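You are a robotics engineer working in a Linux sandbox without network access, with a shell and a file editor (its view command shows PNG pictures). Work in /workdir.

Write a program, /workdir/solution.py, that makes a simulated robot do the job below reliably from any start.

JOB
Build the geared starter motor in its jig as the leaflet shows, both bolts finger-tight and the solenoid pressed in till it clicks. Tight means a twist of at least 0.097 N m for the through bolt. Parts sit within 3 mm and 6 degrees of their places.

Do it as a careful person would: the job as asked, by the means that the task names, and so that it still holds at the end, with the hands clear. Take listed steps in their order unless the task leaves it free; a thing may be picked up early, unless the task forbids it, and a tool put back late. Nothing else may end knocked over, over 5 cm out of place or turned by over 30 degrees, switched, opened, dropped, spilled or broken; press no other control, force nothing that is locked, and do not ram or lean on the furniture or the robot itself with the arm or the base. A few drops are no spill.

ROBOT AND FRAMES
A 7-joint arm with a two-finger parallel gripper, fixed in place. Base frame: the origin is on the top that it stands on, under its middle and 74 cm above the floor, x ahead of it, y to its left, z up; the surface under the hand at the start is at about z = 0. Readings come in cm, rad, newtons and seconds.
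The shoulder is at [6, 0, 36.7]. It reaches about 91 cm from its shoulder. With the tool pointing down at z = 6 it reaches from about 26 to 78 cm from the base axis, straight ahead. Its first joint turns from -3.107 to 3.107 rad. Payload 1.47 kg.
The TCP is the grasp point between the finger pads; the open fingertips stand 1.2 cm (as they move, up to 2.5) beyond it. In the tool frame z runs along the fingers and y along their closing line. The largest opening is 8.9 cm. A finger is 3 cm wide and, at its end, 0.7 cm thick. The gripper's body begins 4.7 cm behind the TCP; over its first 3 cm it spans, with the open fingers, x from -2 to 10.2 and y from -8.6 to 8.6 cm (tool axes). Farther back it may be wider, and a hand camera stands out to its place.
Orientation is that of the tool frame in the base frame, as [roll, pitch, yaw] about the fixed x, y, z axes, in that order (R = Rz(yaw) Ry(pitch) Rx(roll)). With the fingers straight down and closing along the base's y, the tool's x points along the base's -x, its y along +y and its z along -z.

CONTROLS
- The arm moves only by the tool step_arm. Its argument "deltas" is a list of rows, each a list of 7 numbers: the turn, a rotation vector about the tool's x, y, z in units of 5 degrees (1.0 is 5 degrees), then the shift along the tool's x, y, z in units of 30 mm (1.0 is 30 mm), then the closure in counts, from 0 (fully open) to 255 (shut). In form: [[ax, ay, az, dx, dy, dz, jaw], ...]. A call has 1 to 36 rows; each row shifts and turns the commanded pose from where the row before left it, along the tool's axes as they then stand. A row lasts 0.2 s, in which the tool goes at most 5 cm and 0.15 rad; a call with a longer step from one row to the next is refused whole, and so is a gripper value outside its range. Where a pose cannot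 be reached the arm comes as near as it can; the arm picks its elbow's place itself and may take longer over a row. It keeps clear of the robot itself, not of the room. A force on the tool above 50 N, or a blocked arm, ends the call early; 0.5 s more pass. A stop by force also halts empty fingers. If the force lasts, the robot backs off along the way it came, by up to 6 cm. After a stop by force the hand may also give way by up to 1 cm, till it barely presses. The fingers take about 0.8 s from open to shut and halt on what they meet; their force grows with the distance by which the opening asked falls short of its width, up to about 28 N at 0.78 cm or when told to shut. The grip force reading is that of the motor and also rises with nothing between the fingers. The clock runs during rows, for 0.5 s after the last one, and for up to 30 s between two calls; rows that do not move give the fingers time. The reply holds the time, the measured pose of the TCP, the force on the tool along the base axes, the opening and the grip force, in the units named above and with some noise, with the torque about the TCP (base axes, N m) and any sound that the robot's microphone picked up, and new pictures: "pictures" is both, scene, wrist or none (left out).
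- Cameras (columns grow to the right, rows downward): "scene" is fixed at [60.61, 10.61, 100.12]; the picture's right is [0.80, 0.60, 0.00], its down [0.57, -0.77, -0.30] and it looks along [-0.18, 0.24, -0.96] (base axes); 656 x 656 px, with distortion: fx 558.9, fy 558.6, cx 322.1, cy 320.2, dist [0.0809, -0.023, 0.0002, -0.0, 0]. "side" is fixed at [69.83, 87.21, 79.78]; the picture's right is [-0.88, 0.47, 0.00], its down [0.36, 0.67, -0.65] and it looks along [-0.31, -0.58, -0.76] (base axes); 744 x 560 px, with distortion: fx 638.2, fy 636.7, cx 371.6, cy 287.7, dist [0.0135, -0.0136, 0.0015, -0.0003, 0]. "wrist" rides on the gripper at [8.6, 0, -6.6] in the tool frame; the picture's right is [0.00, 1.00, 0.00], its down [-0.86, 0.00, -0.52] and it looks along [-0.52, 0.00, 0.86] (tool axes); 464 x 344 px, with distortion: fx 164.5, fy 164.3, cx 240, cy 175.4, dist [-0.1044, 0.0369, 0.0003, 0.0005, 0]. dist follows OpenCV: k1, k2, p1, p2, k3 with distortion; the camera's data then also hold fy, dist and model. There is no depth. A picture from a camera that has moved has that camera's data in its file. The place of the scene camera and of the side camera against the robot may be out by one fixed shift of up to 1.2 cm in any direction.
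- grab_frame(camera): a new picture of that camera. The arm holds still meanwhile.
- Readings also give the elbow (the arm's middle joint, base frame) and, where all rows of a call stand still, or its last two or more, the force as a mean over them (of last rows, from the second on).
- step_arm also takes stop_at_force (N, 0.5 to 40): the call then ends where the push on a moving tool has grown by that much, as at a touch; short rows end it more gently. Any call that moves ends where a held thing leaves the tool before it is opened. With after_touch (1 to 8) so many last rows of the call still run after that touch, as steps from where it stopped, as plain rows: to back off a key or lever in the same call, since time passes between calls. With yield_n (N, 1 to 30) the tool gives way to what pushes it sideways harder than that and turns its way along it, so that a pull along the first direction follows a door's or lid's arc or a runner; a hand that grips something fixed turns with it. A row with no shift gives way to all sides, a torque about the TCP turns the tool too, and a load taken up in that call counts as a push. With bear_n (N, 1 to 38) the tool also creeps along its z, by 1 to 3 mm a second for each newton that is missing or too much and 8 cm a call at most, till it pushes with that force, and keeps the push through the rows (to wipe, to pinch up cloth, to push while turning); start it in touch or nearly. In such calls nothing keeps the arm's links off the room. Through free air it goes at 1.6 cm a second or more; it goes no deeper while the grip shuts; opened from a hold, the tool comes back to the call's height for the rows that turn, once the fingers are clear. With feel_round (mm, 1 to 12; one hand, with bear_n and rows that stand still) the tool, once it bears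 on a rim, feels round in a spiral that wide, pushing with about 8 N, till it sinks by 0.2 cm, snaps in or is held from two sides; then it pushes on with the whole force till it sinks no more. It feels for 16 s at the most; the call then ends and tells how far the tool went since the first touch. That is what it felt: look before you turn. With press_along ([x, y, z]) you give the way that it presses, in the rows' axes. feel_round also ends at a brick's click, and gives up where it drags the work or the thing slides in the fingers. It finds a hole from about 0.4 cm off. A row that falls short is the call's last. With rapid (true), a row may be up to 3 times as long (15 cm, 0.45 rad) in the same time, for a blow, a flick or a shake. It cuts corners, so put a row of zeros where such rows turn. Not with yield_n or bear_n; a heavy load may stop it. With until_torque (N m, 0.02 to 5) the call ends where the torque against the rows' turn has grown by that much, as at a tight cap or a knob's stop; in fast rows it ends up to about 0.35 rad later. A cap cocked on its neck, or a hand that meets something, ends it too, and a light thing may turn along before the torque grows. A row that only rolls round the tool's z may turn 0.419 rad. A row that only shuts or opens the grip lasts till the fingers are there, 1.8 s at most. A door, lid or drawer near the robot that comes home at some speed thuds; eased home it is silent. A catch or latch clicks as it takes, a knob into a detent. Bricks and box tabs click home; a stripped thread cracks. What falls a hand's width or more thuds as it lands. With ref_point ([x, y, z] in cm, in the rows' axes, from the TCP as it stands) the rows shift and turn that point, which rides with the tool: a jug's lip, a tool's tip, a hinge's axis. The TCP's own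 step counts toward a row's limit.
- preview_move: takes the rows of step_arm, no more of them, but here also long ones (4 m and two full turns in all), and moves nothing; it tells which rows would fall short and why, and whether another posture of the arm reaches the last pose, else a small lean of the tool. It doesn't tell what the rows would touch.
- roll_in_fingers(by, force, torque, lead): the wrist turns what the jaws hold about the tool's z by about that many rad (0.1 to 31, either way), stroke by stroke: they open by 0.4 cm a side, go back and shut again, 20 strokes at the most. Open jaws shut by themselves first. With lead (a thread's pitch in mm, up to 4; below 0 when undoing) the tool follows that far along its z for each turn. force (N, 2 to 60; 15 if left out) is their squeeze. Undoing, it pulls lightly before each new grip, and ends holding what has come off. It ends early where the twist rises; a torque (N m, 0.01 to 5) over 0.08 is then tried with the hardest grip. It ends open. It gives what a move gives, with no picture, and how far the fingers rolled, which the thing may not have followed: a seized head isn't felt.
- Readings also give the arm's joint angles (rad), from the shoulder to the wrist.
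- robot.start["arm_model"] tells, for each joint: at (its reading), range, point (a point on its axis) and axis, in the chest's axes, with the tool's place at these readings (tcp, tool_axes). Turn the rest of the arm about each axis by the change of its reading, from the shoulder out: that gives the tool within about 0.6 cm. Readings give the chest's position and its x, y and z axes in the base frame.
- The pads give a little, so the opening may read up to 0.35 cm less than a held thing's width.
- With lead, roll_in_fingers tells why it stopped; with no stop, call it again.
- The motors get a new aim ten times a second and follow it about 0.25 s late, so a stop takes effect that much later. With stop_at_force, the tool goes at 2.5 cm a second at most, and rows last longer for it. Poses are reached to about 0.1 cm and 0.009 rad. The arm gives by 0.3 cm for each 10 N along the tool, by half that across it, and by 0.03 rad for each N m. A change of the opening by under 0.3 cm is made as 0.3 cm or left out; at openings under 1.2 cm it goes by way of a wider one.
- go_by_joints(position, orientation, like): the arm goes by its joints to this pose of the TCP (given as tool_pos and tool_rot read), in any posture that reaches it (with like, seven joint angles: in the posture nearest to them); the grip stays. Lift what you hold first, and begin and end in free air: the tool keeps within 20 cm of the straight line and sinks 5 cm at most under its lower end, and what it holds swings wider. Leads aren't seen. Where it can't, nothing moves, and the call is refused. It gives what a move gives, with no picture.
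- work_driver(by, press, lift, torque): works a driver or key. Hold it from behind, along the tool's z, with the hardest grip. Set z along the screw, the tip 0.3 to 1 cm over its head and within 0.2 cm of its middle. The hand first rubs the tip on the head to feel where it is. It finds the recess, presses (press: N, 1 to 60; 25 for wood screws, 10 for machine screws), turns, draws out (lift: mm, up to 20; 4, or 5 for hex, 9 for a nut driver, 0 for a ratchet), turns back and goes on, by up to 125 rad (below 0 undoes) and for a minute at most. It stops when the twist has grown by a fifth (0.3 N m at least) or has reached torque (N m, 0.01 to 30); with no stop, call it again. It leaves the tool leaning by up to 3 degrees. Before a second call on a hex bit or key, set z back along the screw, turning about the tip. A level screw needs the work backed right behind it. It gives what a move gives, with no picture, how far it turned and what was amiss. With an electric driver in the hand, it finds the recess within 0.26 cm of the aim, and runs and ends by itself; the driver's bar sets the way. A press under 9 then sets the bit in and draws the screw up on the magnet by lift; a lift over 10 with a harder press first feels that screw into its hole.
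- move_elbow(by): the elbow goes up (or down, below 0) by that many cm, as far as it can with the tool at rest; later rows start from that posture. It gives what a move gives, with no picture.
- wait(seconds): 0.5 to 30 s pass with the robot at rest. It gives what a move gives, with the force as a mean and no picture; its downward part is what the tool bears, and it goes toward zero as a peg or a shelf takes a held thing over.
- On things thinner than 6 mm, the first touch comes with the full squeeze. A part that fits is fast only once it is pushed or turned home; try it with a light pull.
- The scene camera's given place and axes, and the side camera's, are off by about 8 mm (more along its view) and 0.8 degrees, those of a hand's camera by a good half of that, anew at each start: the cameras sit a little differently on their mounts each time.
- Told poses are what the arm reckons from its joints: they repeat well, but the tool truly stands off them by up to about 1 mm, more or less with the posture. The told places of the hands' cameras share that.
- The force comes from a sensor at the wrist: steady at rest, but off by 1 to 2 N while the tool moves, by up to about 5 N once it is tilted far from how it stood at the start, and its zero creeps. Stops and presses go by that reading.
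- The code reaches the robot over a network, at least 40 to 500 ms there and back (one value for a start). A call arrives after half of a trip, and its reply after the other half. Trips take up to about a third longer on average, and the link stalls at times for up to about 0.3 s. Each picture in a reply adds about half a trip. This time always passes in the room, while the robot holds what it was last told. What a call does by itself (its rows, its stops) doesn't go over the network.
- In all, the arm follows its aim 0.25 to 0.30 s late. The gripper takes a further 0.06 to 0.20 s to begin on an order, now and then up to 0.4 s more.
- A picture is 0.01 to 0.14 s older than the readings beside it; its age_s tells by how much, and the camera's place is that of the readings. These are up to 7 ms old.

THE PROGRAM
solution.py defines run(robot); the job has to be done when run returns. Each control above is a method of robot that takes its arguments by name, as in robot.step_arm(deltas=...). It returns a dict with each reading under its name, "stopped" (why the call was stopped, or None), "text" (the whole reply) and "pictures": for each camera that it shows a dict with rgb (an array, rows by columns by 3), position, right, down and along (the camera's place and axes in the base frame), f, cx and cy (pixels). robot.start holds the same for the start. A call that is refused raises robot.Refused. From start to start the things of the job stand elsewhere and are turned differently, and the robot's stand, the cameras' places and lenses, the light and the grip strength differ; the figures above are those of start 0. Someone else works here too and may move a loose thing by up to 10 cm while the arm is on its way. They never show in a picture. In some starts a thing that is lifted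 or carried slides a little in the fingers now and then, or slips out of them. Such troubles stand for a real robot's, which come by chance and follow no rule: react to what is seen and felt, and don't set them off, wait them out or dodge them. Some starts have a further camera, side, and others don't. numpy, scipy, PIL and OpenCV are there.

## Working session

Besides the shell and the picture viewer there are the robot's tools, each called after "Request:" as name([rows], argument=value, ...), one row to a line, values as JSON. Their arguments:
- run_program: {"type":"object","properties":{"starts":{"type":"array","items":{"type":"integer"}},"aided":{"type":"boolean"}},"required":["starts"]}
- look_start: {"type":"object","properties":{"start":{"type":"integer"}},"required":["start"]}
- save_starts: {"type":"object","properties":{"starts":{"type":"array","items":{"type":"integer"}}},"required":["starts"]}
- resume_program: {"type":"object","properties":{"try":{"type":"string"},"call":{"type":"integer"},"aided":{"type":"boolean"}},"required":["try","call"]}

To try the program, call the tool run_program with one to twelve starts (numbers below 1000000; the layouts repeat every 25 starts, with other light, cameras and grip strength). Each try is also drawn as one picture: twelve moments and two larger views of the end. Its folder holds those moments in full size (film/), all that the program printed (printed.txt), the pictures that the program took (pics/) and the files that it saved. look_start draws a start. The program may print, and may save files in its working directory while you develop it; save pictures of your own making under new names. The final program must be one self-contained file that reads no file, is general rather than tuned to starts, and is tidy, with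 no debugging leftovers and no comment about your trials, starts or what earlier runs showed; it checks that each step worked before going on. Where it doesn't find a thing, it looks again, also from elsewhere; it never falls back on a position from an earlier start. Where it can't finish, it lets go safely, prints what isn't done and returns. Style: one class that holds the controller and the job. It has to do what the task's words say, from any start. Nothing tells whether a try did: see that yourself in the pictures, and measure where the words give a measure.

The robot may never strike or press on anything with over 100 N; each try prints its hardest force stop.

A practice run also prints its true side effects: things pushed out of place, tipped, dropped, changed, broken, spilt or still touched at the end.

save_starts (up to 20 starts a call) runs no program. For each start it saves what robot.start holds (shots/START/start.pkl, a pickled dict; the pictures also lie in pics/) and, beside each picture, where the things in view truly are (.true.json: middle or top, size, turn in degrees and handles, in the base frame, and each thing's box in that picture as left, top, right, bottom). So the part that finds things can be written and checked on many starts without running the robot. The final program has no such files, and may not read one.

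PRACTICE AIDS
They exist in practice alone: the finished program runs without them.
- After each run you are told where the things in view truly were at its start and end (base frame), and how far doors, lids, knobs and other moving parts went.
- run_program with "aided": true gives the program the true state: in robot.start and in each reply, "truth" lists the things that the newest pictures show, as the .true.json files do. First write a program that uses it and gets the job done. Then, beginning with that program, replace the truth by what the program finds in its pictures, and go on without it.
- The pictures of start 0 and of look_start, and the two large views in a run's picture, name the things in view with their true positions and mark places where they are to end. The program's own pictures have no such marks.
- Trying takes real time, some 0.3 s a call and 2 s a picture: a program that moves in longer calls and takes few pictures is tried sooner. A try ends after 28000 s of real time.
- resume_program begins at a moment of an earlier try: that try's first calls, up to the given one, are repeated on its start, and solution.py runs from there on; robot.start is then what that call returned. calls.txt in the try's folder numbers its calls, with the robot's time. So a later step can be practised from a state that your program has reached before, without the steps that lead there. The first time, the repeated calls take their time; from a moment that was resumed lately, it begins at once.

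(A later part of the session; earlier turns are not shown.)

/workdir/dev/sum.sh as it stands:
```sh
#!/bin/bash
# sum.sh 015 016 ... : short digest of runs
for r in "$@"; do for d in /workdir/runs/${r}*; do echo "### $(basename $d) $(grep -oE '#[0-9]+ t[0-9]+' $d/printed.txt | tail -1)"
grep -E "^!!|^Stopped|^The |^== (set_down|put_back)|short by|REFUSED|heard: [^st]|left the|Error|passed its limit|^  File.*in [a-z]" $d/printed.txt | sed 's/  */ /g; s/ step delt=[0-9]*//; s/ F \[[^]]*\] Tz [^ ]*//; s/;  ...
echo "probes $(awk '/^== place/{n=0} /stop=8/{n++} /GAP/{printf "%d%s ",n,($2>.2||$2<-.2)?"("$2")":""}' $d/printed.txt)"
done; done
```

```bash
cd /workdir && N=25 dev/sum.sh 024 | cut -c1-170 | head -130
```

```text
### 024_start29 #356 t1276
SLID planet gear 1 call 52 [-0.03 0.12 -0.03] tilt 3 0
SLID planet gear 2 call 72 [-0.28 -0.05 0.29] tilt 9 0
SLID planet gear 2 call 75 [-0.29 -0.02 0.3] tilt 8 0
SLID planet gear 2 call 84 [-0.28 0.03 0.28] tilt 4 1
TILTED 206
SHANK 212 0.0
place 212 : the through bolt 1 does not sit in its place
INSPECT 219 at [4.6 0.7 11.3] tilt 4 err [0. 0. -0.1] 4
TILTED 254
SHANK 259 0.0
place 259 : the through bolt 2 does not sit in its place
INSPECT 266 True [-5. 0. 12.] (array([-3.7, 0.6, 12.2]), 7)
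The starter motor is built.
probes 1 3 5(0.43) 1 1 1 1 2 1 1 2(0.29) 1 
### 024_start31 #455 t1347
INSPECT 37 False [-21. 15. 1.] (array([-28. , 10.6, 4.1]), 0)
INSPECT 45 at [-28. 10.5 4.1] tilt 0 err [0. 0. -0.] 0
SLID armature call 154 [0.15 -0.08 -0.11] tilt 3 0
SLID armature call 167 [0.1 -0.09 -0.1] tilt 2 0
 #220 t453.0 p [40.51, 1.62, 14.75] w 0.0 21.9 e 66 heard: thud stopped in row 5: LEFT
INSPECT 232 at [-38.9 -10.9 1.6] tilt 180 err [0.1 -0.1 0.] 180
GRASP 232 lean 56 w 6.2 in False -124
== set_down end cover 241
INSPECT 257 at [-27.3 -16.3 1.6] tilt 0 err [0.1 -0.1 0.] 0
TILTED 286
SHANK 291 0.0
place 291 : the through bolt 1 does not sit in its place
INSPECT 298 at [4.5 -0. 11.8] tilt 6 err [0.1 0.1 -0.] 6
pick 307 : the through bolt 1 did not come up
== put_back through bolt 1 308
 #309 t696.7 p [30.11, 33.11, 26.99] w 0.0 20.8 e 66 stopped in row 2: LEFT
INSPECT 317 True [4. 0. 12.] (array([3.9, 0.1, 11.9]), 0)
 #327 t748.8 p [34.62, 45.68, 24.45] w 0.0 22.4 e 63 heard: thud stopped in row 6: LEFT
INSPECT 342 at [20.9 -5.8 4.8] tilt 37 err [0.1 0. 0.1] 42
GRASP 342 lean 3 w 0.6 in True -34
SLID through bolt 2 call 354 [-0.05 -0.04 0.12] tilt 5 0
TILTED 356
SHANK 363 0.18
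place 363 : the through bolt 2 does not sit in its place
INSPECT 370 True [-4. -0. 15.] (array([-3.7, 0.4, 12.2]), 5)
probes 1 1 1 2 1 1 9 2 1 1 3 
### 024_start34 #458 t1554
TILTED 190
SHANK 197 0.0
place 197 : the through bolt 1 does not sit in its place
INSPECT 204 False [5. 0. 12.] (array([4.1, 0.7, 11.4]), 7)
INSPECT 215 False [44. 29. 1.] (array([26.4, -4.2, 6.3]), 0)
INSPECT 223 False [-45. -20. 1.] (array([4.1, 0.7, 11.4]), 7)
INSPECT 233 False [46. 23. 1.] (array([26.4, -4.2, 6.3]), 0)
INSPECT 239 False [1. 3. 7.] (array([4.1, 0.7, 11.4]), 7)
INSPECT 247 False [20. 33. 1.] (array([4.1, 0.7, 11.4]), 7)
INSPECT 255 False [-45. -15. 1.] (array([4.1, 0.7, 11.4]), 7)
INSPECT 261 False [-43. -11. 1.] (array([4.1, 0.7, 11.4]), 7)
INSPECT 268 False [-43. 3. 1.] (array([4.1, 0.7, 11.4]), 7)
INSPECT 278 False [-51. 2. 1.] (array([4.1, 0.7, 11.4]), 7)
 #280 t747.3 p [-0.58, 23.09, 36.87] w 8.88 0.0 e 58 [1.274, -0.944, 0.396, 2.587, 0.318, 1.466, -0.454] out of reach, approached as far as the arm ca
 #283 t754.5 p [-3.41, 23.67, 37.98] w 8.88 0.0 e 61 [1.822, -0.799, 0.089, 2.539, 0.07, 1.398, -0.089] out of reach, approached as far as the arm can
INSPECT 296 False [44. 29. 1.] (array([26.4, -4.2, 6.3]), 0)
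INSPECT 302 at [4.1 0.7 11.8] tilt 3 err [0.1 -0. 0.5] 7
 #310 t847.9 stop=15 p [24.65, 37.63, 21.07] w 0.0 23.3 e 66 stopped in row 5: LEFT
pick 310 : the through bolt 1 did not come up
INSPECT 318 at [4.2 0.8 11.3] tilt 5 err [0. 0.1 -0.] 5
SHANK 335 0.0
place 335 : the through bolt 1 does not sit in its place
INSPECT 342 True [4. -0. 12.] (array([3.9, 0. , 12.3]), 4)
TILTED 355
place 358 : the through bolt 2 does not sit in its place
probes 1 1 1 1 1 1 1 2 1 1 1(0.35) 
### 024_start37 #458 t1350
pick 27 : no drive shaft is seen where the hand gets at it
 #34 t74.1 p [25.58, 4.17, 26.96] w 8.89 0.0 e 40 [-1.065, -1.578, 0.92, 2.759, 0.848, 1.876, -2.073] out of reach, approached as far as the arm can: 
INSPECT 45 False [43. 17. 1.] (array([-2.5, 9.1, 3.5]), 0)
INSPECT 54 at [-2.5 9.1 3.5] tilt 0 err [-0. 0. -0.] 0
 #62 t162.2 p [15.93, -33.55, 13.52] w 0.65 2.2 e 66 stopped in row 6: LEFT
pick 62 : the drive shaft did not come up
INSPECT 70 at [-2.7 9.1 3.5] tilt 0 err [-0. 0.1 -0.] 0
GRASP 115 lean -11 w 1.6 in False -11
== set_down planet gear 3 123
INSPECT 137 at [30.3 -17.8 0.5] tilt 0 err [0. 0. 0.] 0
 #146 t379.1 p [37.8, -16.25, 16.49] w 0.0 22.2 e 66 heard: thud stopped in row 9: LEFT
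INSPECT 158 at [20.7 -24.9 0.5] tilt 0 err [0.1 0. -0.] 0
SLID armature call 216 [0.02 0. 0.43] tilt 1 0
TILTED 279
place 282 : the through bolt 1 does not sit in its place
INSPECT 290 False [4. 0. 12.] (array([4.5, 0.2, 11.4]), 8)
INSPECT 300 False [42. -6. 1.] (array([26.5, -4.2, 6.3]), 0)
INSPECT 311 False [-45. 22. 1.] (array([4.5, 0.2, 11.4]), 8)
INSPECT 320 False [41. -22. 1.] (array([26.5, -4.2, 6.3]), 0)
INSPECT 326 at [52. 2.9 2.6] tilt 90 err [-7. 25.6 -3.6] 0
GRASP 326 lean -34 w 0.6 in True 56
SLID through bolt 1 call 337 [-10.93 -0.84 7.08] tilt 18 1
place 355 : the through bolt 1 does not sit in its place
INSPECT 363 at [3.4 1.8 11.2] tilt 4 err [0.3 0.3 -0.] 2
SLID through bolt 1 call 374 [0.16 0.2 -0.12] tilt 2 0
probes 1 1 1 1 1 1 1 2 1 1 7(4.14) 2(0.26) 
```

```bash
cd /workdir && sed -n 1,420p src/2_job.py
```

```text
# -------------------------------------------------------------------------------- arm

SHOULDER = np.array([6.0, 0.0, 36.7])
CAMERA = np.array([8.6, 0.0, -6.6])
UPPER_ARM, FOREARM, ARM_RADIUS = 29.8, 35.1, 6.0
WIDEST = 8.88
ROLL_LIMIT = 2.7
GIVE = 0.015  # cm for each newton across the tool


def azimuth(point):
    return np.arctan2(point[1] - SHOULDER[1], point[0] - SHOULDER[0])


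def jaw_for(opening):
    return int(np.clip(round((WIDEST - opening) / 0.03497), 0, 255))


def pointing_down(point, yaw, lean=0.0):
    """A tool pose with its x along yaw, leaning about the fingers' closing line."""
    return shift(*point) @ turn(z=yaw) @ turn(x=np.pi) @ turn(y=lean)


def polar(tool):
    """Azimuth, radius and height of the tool round the first joint, its yaw and its lean."""
    point = tool[:3, 3]
    local = turn(z=-azimuth(point)) @ tool
    lean = swing(-UP, local[:3, 2])
    return np.r_[azimuth(point), np.linalg.norm(point[:2] - SHOULDER[:2]), point[2],
                 yaw_of(turn(*-lean) @ local), lean]


def from_polar(values):
    return (shift(*SHOULDER[:2]) @ turn(z=values[0]) @ shift(values[1], 0, values[2])
            @ turn(*values[4:]) @ pointing_down((0, 0, 0), values[3]))


def wrist_of(tool):
    inward = unit(apply(inverse(tool), SHOULDER) * (1, 1, 0))
    return apply(tool, 7.6 * inward - 24.7 * UP)


def forearm_of(tool):
    """Points along the forearm from the wrist on, with the elbow up."""
    inward = apply(turn(*swing(-UP, tool[:3, 2])), -heading(azimuth(tool[:3, 3])))
    wrist = apply(tool, -24.7 * UP) + 7.6 * inward
    back, span = unit(SHOULDER - wrist), np.linalg.norm(SHOULDER - wrist)
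    angle = np.arccos(min((span ** 2 + FOREARM ** 2 - UPPER_ARM ** 2) / (2 * span * FOREARM), 1))
    return wrist + np.outer(np.arange(0, 25, 6), apply(turn(*angle * unit(np.cross(back, UP))), back))


def roll_of(tool):
    """How far the last joint is turned from its middle, with the elbow up."""
    x, y, _ = apply(inverse(tool), SHOULDER)
    return max(abs(np.arctan2(y, -x)), abs(polar(tool)[3]))


def reachable(tool):
    return 14.0 < np.linalg.norm(wrist_of(tool) - SHOULDER) < 64.3 and roll_of(tool) < ROLL_LIMIT


def roll_cost(tool):
    roll = roll_of(tool)
    return 0.1 * roll + max(roll - 1.9, 0)


def raised(pose, by):
    return shift(z=by) @ pose


def ways_out(tool):
    """The directions in which the fingers slide off a part: nearly straight up, or lengthwise."""
    return [unit(UP - tool[2, 1] * tool[:3, 1]), -tool[:3, 2]]


def room_over_bench(hand, tool):
    """The hand's gap to the bench; the fingertips may come far nearer than the rest."""
    heights = apply(tool, hand.points)[:, 2]
    return min(10 * heights.min() - 0.5, heights[hand.points[:, 2] < -2.5].min() - 0.5)


def room_for(hand, tool, things, limit):
    """The least gap round the hand and the forearm in a pose of the tool, up to a limit."""
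    room = room_over_bench(hand, tool)
    if room < 0:
        return room
    forearm, furniture = forearm_of(tool), [thing for thing in things if thing.model is not STAND]
    return min(room, room_round([Thing(hand, tool)], things, limit), forearm[0, 2] - ARM_RADIUS,
               clearance(forearm, furniture, limit + ARM_RADIUS) - ARM_RADIUS)


# -------------------------------------------------------------------------------- job

# folds: the turns by which a part is the same in its place (0: round)
# width, flats: its width between the fingers, and the directions in which they may close
# tips, offset: the fingertips' height over its foot, and its place along the fingers' width
# seat, lead: the height of its foot in the jig, and from how far over that it is guided
Part = namedtuple('Part', 'name model folds width flats tips offset seat lead fallen')
# For a part that has fallen over:
# waist, ends: a grip across it (height, width) and one along it (height, width, depth)
# tilt, rights: the tilt at which it lies, and the tilt from which it comes to stand by itself
# slides: from how far over its seat it slides in by itself
Fallen = namedtuple('Fallen', 'waist ends tilt rights slides')
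SQUARE, HEXAGON, ROUND = (np.arange(n) * 2 * np.pi / n for n in (4, 6, 24))
PARTS = {part.name: part for part in (
    Part('drive shaft', SHAFT, 3, 4.3, None, 5.25, 0.0, 1.0, 5.0,
         Fallen((5.6, 4.3), (5.6, 0.75, -1.7), 1.31, 0.0, 2.0)),
    *[Part(f'planet gear {n}', PLANET, 0, 1.6, None, 0.2, offset, 7.0, 1.0,
           Fallen((0.5, 1.6), (0.5, 1.0, 0.45), np.pi / 2, 0.7, 0.0))
      for n, offset in ((1, 0.0), (2, 0.7), (3, 0.7))],
    Part('ring gear', RING, 0, 5.35, None, 0.7, 0.0, DECK, 2.0,
         Fallen((1.2, 5.35), (1.2, 2.4, -1.2), np.pi / 2, 0.8, 0.0)),
    Part('gear shield', SHIELD, 0, 2.2, None, 0.58, 0.0, 8.1, 0.3,
         Fallen((0.28, 5.35), None, np.pi, 1.4, 0.0)),
    Part('armature', ARMATURE, 0, 2.2, None, 7.0, 0.0, 7.0, 2.5,
         Fallen((5.0, 4.0), (5.45, 6.1, -0.58), np.pi / 2, 0.0, 0.0)),
    Part('field casing', CASING, 0, 6.2, None, 5.8, 0.0, DECK, 10.8,
         Fallen((4.5, 6.2), (4.1, 8.2, -1.8), np.pi / 2, 0.3, 0.0)),
    Part('brush plate', BRUSH_PLATE, 4, 4.8, SQUARE, 0.48, 0.0, 14.2, 2.6,
         Fallen((0.15, 6.15), None, np.pi, 1.37, 0.0)),
    Part('end cover', COVER, 2, 2.2, None, 2.25, 0.0, 14.5, 2.3,
         Fallen((0.9, 6.2), None, np.pi, 1.3, 0.0)),
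    *[Part(f'through bolt {n}', BOLT, 0, 1.2, HEXAGON, 11.75, 0.0, 5.6, 11.0,
           Fallen((9.7, 0.6), (12.03, 1.15, -0.38), 1.53, 0.0, 6.0)) for n in (1, 2)],
    Part('solenoid', SOLENOID, 2, 4.0, None, 4.0, -0.4, 4.8, 1.2,
         Fallen((3.8, 4.0), (3.95, 4.9, -1.05), np.pi / 2, 0.06, 0.0)))}
BOLTS = [PARTS['through bolt 1'], PARTS['through bolt 2']]
ON_BENCH = [PARTS[name] for name in ('end cover', 'brush plate', 'gear shield', 'field casing',
                                     'ring gear', 'drive shaft', 'planet gear 3')]
TALLEST = PARTS['field casing']  # the hand goes down nowhere without knowing where it stands
IN_RACKS = [(ARMATURE, (16.96, 5.32, 2.7)), (SOLENOID, (16.96, -10.28, 4.1)),
            (BOLT, (26.46, 2.22, 0.0)), (BOLT, (26.46, -4.18, 0.0))]
BENCH = (-41, -27.5), (46, 18)
PLATE_TOP = 0.8
CARRY_HEIGHT = 9.8
BOLT_SINKS = 0.35
THREAD_LENGTH = 0.6
PITCH_MM = 1.0
ADVANCE = PITCH_MM / 10 / (2 * np.pi)
TIGHT_TORQUE = 0.16
LEAST_TORQUE = 0.12
PROBES = [*(0.09 * heading(SQUARE + 0.4)), *(0.2 * heading(HEXAGON)), *(0.37 * heading(ROUND[1::3]))]

Sighting = namedtuple('Sighting', 'model pose score')
# tool: the tool's pose in the part's frame; pivot: the height on the part that is pinched
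# way: the direction from which the hand comes
Grip = namedtuple('Grip', 'tool width opening pivot usual cost way', defaults=[UP])
# short: how far over that pose the part is let go
Goal = namedtuple('Goal', 'pose short')


def period_of(part):
    """The turn after which a part looks the same; 0 if it is round."""
    count = part.folds or (0 if part.flats is None else len(part.flats))
    return 2 * np.pi / count if count else 0.0


def lie_of(part, pose):
    """How far a part is tilted from standing; the gears stand either way up."""
    tilt = tilt_of(pose)
    return min(tilt, np.pi - tilt) if part.model is PLANET or part.model is RING else tilt


def through_cover(part, seat, pose):
    """Whether a part is a bolt that is well into its hole in the end cover."""
    x, y, z = apply(inverse(pose) @ seat, part.lead * UP)
    return part.model is BOLT and np.hypot(x, y) < 0.5 and 2.0 < z < 12.0 and tilt_of(pose) < 0.4


def in_seat(part, seat, pose):
    """Whether a part is in its seat. A bolt may stand beside its thread: turning draws it in."""
    error = inverse(seat) @ pose
    if part.model is BOLT:
        aside, high = apart(seat, pose), error[2, 3]
        return through_cover(part, seat, pose) and high < 0.7 and aside < (1.15 if high > 0.1 else 0.7)
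    off = np.linalg.norm(middle_of(Thing(part.model, pose)) - middle_of(Thing(part.model, seat)))
    spin = wrap(yaw_of(error), period_of(part)) if part.folds else 0.0
    return off < 0.3 and lie_of(part, error) < 0.08 and abs(spin) < 0.08


def usual_grips(part):
    """The grips from over a part that stands. Leaning fingers take it with their lower corner."""
    yaws = SQUARE[1::2] if part.model is SOLENOID else ROUND if part.flats is None else part.flats
    ways = [(lean, part.offset, 0.0) for lean in np.radians([0, 6, -6])]
    ways += [(side * np.radians(degrees), -side * min(1.35, 0.9 + degrees / 80), 0.0)
             for degrees in (12, 18, 24, 30, 35, 40, 45, 50, 56) for side in (1, -1)]
    ways += [(0.0, along, 1.5) for along in (1.25, -1.25) if part.model is PLANET]
    for (lean, along, extra), yaw in itertools.product(ways, yaws):
        height = part.tips + abs(np.sin(lean)) * (1.5 + np.sign(lean) * along)
        tool = pointing_down(height * UP, yaw, lean) @ shift(-along, 0, -fingertip(part.width))
        yield Grip(tool, part.width, part.width + 1.6, part.tips + 0.4, True, 3 * abs(lean) + extra)


def other_grips(part, pose):
    """The grips across a part's waist and on its ends, from all sides that face up.
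    The cheapest share the lean evenly between taking the part and holding it upright."""
    up, (waist, ends, *_) = pose[2, :3], part.fallen
    level = np.arctan2(up[1], up[0])
    pads = [(0, 1.2), (0, 0.75), (0.7, 0.8), (0, 0.4), (1.1, 0.45), (1.3, 0.25)]
    if part.model is PLANET and lie_of(part, pose) < 0.1:
        # Close by a wall it can only be nipped with the upper corner of fingers that lean away.
        pads += [(-0.8, 0.1), (-1.2, 0.1), (-0.8, -0.05), (-1.2, -0.12)]
    ways = [(turn(z=yaw), *waist, pads) for yaw in (SQUARE[::2] if part.model is COVER else level + ROUND)]
    if ends:
        ways += [(turn(z=level) @ turn(x=angle), *ends[:2], [(0, ends[2]), (0.9, ends[2])])
                 for angle in SQUARE[1::2]]
    for (frame, height, width, places), lean in itertools.product(ways, np.arange(64) * np.pi / 32):
        centred = shift(z=height) @ frame @ pointing_down((0, 0, 0), 0, lean)
        x, y, z = up @ centred[:3, :3]
        if z > -0.48 or abs(y) > 0.45:
            continue
        cost = np.arccos(min(-z, 1)) ** 2 + lie_of(part, centred @ turn(x=np.pi)) ** 2 + 2 * abs(y)
        for (rank, (along, depth)), spare in itertools.product(enumerate(places), (1.6, 0.8)):
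            tool = centred @ shift(along * np.copysign(1, x), 0, depth - fingertip(width))
            yield Grip(tool, width, min(width + spare, WIDEST), height, False, cost + rank / 5 + 3 - spare)


def squared(part, grip, in_hand):
    """A part's pose in the tool frame once the closing fingers have centred and aligned it."""
    pinch, axis = apply(in_hand, grip.pivot * UP), in_hand[:3, 2]
    aligned = unit(axis * ((0, 1, 0) if abs(axis[1]) > 0.7 else (1, 0, 1)))
    in_hand = shift(y=-pinch[1]) @ turn_about(pinch, swing(axis, aligned)) @ in_hand
    if grip.usual and part.flats is not None:
        return in_hand @ turn(z=wrap(yaw_of(inverse(in_hand)), period_of(part)))
    return in_hand


class Trouble(Exception):
    """A step did not work."""


class StarterBuilder:
    """Moves the arm, keeps track of the things on the bench and does the job."""

    def __init__(self, robot):
        self.robot = robot
        self.jaw = 0
        self.mount = np.eye(4)
        self.jig = None
        self.fixed = [Thing(STAND, np.eye(4))]
        self.loose = []
        self.built = {}
        self.hints = []
        self.tried_grasps = []
        self.first_pictures = {}
        self.held = self.hold = self.in_hand = self.taken_from = None
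        self.knocked = self.tight = self.clicked = False
        self.note(robot.start)

    # ---- moving

    def note(self, reply, aim=None):
        """Takes in a reply. Rows count from the pose last asked for, which the arm only meets
        to within its joints' steps, so that pose is kept up from the rows and the readings."""
        self.reply = reply
        self.tool = shift(*reply['tool_pos'])
        self.tool[:3, :3] = Rotation.from_euler('xyz', reply['tool_rot']).as_matrix()
        self.opening = reply['grip_width']
        self.clicked |= any(sound in str(reply.get('heard')) for sound in ('snap', 'click'))
        if aim is None or np.linalg.norm(self.tool[:3, 3] - aim[:3, 3]) > 0.25:
            self.aim, self.free_moves = self.tool, 0
        elif aim is not self.aim:
            self.free_moves += 1
            self.aim = between(aim, self.tool, max(1 / self.free_moves, 0.25))
        return reply

    def still(self, count=1, **options):
        reply = self.robot.step_arm(deltas=[[0, 0, 0, 0, 0, 0, self.jaw]] * count, **options)
        return self.note(reply, None if 'bear_n' in options else self.aim)

    def follow(self, path, speed=18.0, **options):
        """Goes through the poses in straight lines. Returns whether it got to the end."""
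        poses = [self.aim]
        for pose in path:
            last = poses[-1]
            count = int(max(np.linalg.norm(pose[:3, 3] - last[:3, 3]) / (0.2 * speed),
                            np.linalg.norm(spin_of(inverse(last) @ pose)) / 0.14)) + 1
            poses += [between(last, pose, (i + 1) / count) for i in range(count)]
        while len(poses) > 1:
            leg, poses = [self.aim] + poses[1:37], poses[36:]
            steps = [inverse(a) @ b for a, b in zip(leg, leg[1:])]
            rows = [[*(np.degrees(spin_of(step)) / 5).tolist(), *(step[:3, 3] / 3).tolist(), self.jaw]
                    for step in steps]
            reply = self.robot.step_arm(deltas=rows, **options)
            self.note(reply, None if reply['stopped'] else leg[-1])
            if reply['stopped'] or 'out of reach' in reply['text']:
                return False
        return True

    def route(self, goal):
        """Poses that lead over everything known to stand on the bench, up to over the goal."""
        start, end = polar(self.tool), polar(goal)
        change = end - start
        length = np.hypot(change[0] * max(start[1], end[1]), change[1])
        spin = abs(change[0] + change[3]) + np.linalg.norm(change[4:])
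        if length < 0.6 and spin < 0.08:
            return []
        movers, things = self.movers(), self.things('held') + self.hints
        path = [from_polar(values) for values in
                np.linspace(start, end, int(max(length / 3, spin / 0.13)) + 2)]
        heights = np.array([self.free_height(pose, movers, things) for pose in path])
        heights = np.max([heights, np.r_[heights[1:], 0], np.r_[0, heights[:-1]]], 0)
        heights = np.maximum(heights, np.linspace(start[2], end[2], len(path)))
        heights = np.minimum(np.maximum.accumulate(heights), np.maximum.accumulate(heights[::-1])[::-1])
        return [raised(pose, height - pose[2, 3]) for pose, height in zip(path, heights)]

    def travel(self, goal, tries=2):
        """Goes to a pose. Where the arm gets in its own way, it reaches out and lifts its elbow."""
        path = self.route(goal) + [goal]
        for leg in np.array_split(path, len(path) // (10 * tries) + 1):
            if self.follow(leg):
                self.keep_elbow_up()
                continue
            if not self.reply['stopped']:
                angle, _, height, *turns = polar(self.tool)
                self.follow(self.route(from_polar([angle, 44, height + 2, *turns])))
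                self.keep_elbow_up(0.0)
                if tries > 1:
                    return self.travel(goal, tries - 1)
            raise Trouble('the arm was stopped on its way')

    def rise(self, by):
        goal = raised(self.aim, by)
        if not any(self.follow([raised(self.aim, 0.5), goal], 5.0) for _ in range(3)):
            raise Trouble('the hand does not come up')

    def keep_elbow_up(self, slack=0.4):
        along = unit(wrist_of(self.tool) - SHOULDER)
        aside, elbow = unit(np.cross(UP, along)), self.reply['elbow'] - SHOULDER
        if abs(np.arctan2(elbow @ aside, elbow @ np.cross(along, aside))) > slack:
            with suppress(self.robot.Refused):
                self.note(self.robot.move_elbow(by=30), self.aim.copy())

    @staticmethod
    def free_height(tool, movers, things):
        def carried():
            return [Thing(shape, tool @ pose) for shape, pose in movers]

        tool = raised(tool, CARRY_HEIGHT - points_of(carried())[:, 2].min())
        while tool[2, 3] < 40 and room_round(carried(), things, 1.6) < 1.5:
            tool = raised(tool, 1.0)
        return tool[2, 3]

    def movers(self):
        """The hand and what it holds, in the tool frame."""
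        hand = [Thing(hand_model(self.opening), np.eye(4))]
        return hand + [Thing(self.held.model, self.in_hand)] if self.held else hand

    def grip(self, opening):
        self.jaw = jaw_for(opening)
        self.still(2)

    def unwind(self):
        """Takes up the plain posture, high over the jig."""
        angle = float(azimuth(self.jig[:3, 3]))
        pose = from_polar([angle, 39, 34, 0, 0, 0, 0])
        self.travel(pose)
        with suppress(self.robot.Refused):
            self.note(self.robot.go_by_joints(
                position=pose[:3, 3].tolist(), like=[angle, 0, 0, 2.2, 0, 1, 0],
                orientation=Rotation.from_matrix(pose[:3, :3]).as_euler('xyz').tolist()))

    # ---- seeing

    def things(self, *but):
        """Everything known on the bench and in the hand, but for those named or given."""
        things = {name: Thing(PARTS[name].model, self.jig @ pose) for name, pose in self.built.items()}
        if self.jig is not None:
            things['jig'] = Thing(JIG, self.jig)
        if self.held:
            things['held'] = Thing(self.held.model, self.tool @ self.in_hand)
        names = [item for item in but if isinstance(item, str)]
        return (self.fixed + [thing for name, thing in things.items() if name not in names]
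                + [Thing(*seen[:2]) for seen in self.loose if all(seen is not item for item in but)])

    def forget(self, sighting):
        self.loose = [seen for seen in self.loose if seen is not sighting]

    def look(self):
        picture = self.still(pictures='wrist')['pictures']['wrist']
        fingers = Thing(Model(hand_prisms(self.opening), None, None), self.tool)
        return make_view(picture, self.mount, [fingers])

    def look_at(self, point, yaw, distance=10.0):
        """A view of a point from as near as the open hand safely gets; None if it gets nowhere."""
        hand, things, outward = hand_model(WIDEST), self.things() + self.hints, azimuth(point)
        for further in range(0, 25, 3):
            for lean in (0.0, 0.25, -0.25, 0.5, 0.75):
                pose = (turn_about(point, lean * heading(outward - np.pi / 2))
                        @ pointing_down(point + (distance + further) * UP, outward + yaw))
                if (pose[2, 3] > CARRY_HEIGHT + 1 and reachable(pose) and reachable(raised(pose, 6))
                        and room_for(hand, pose, things, 3.0) > 2.5):
                    self.jaw = 0
                    with suppress(Trouble):
                        self.travel(pose)
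                        return self.look()
                    return None
        return None

    def overview(self, camera='scene'):
        return make_view(self.robot.grab_frame(camera=camera)['pictures'][camera])

    @staticmethod
    def spot_jig(view, poses, radius):
        best = Fit(None, 0.68)
        end_for_end = turn_about(JIG.prisms[1].centre, np.pi * UP)
        for rough in colour_search(view, JIG, poses, radius, count=2):
            for pose in (rough.pose, rough.pose @ end_for_end):
                pose = scan_level(view, Thing(JIG, pose), [], 1.0)
                fit = fit_pose([view], Thing(JIG, pose), [], [2, 2, 2, 0, 0, 0.2], (6, 4, 3, 2, 1.5, 1.5))
                if rough.score > 0.4 and fit.score > best.score:
                    best = fit
        return best.pose

    def find_jig(self):
        """Finds the jig with the scene camera, swinging the arm aside if it is in the way."""
        self.follow([raised(self.tool, max(0, 36 - self.tool[2, 3]))])
        poses = [shift(30, 0) @ turn(z=a) @ shift(0, 1.8) for a in np.arange(36) * np.pi / 18]
```

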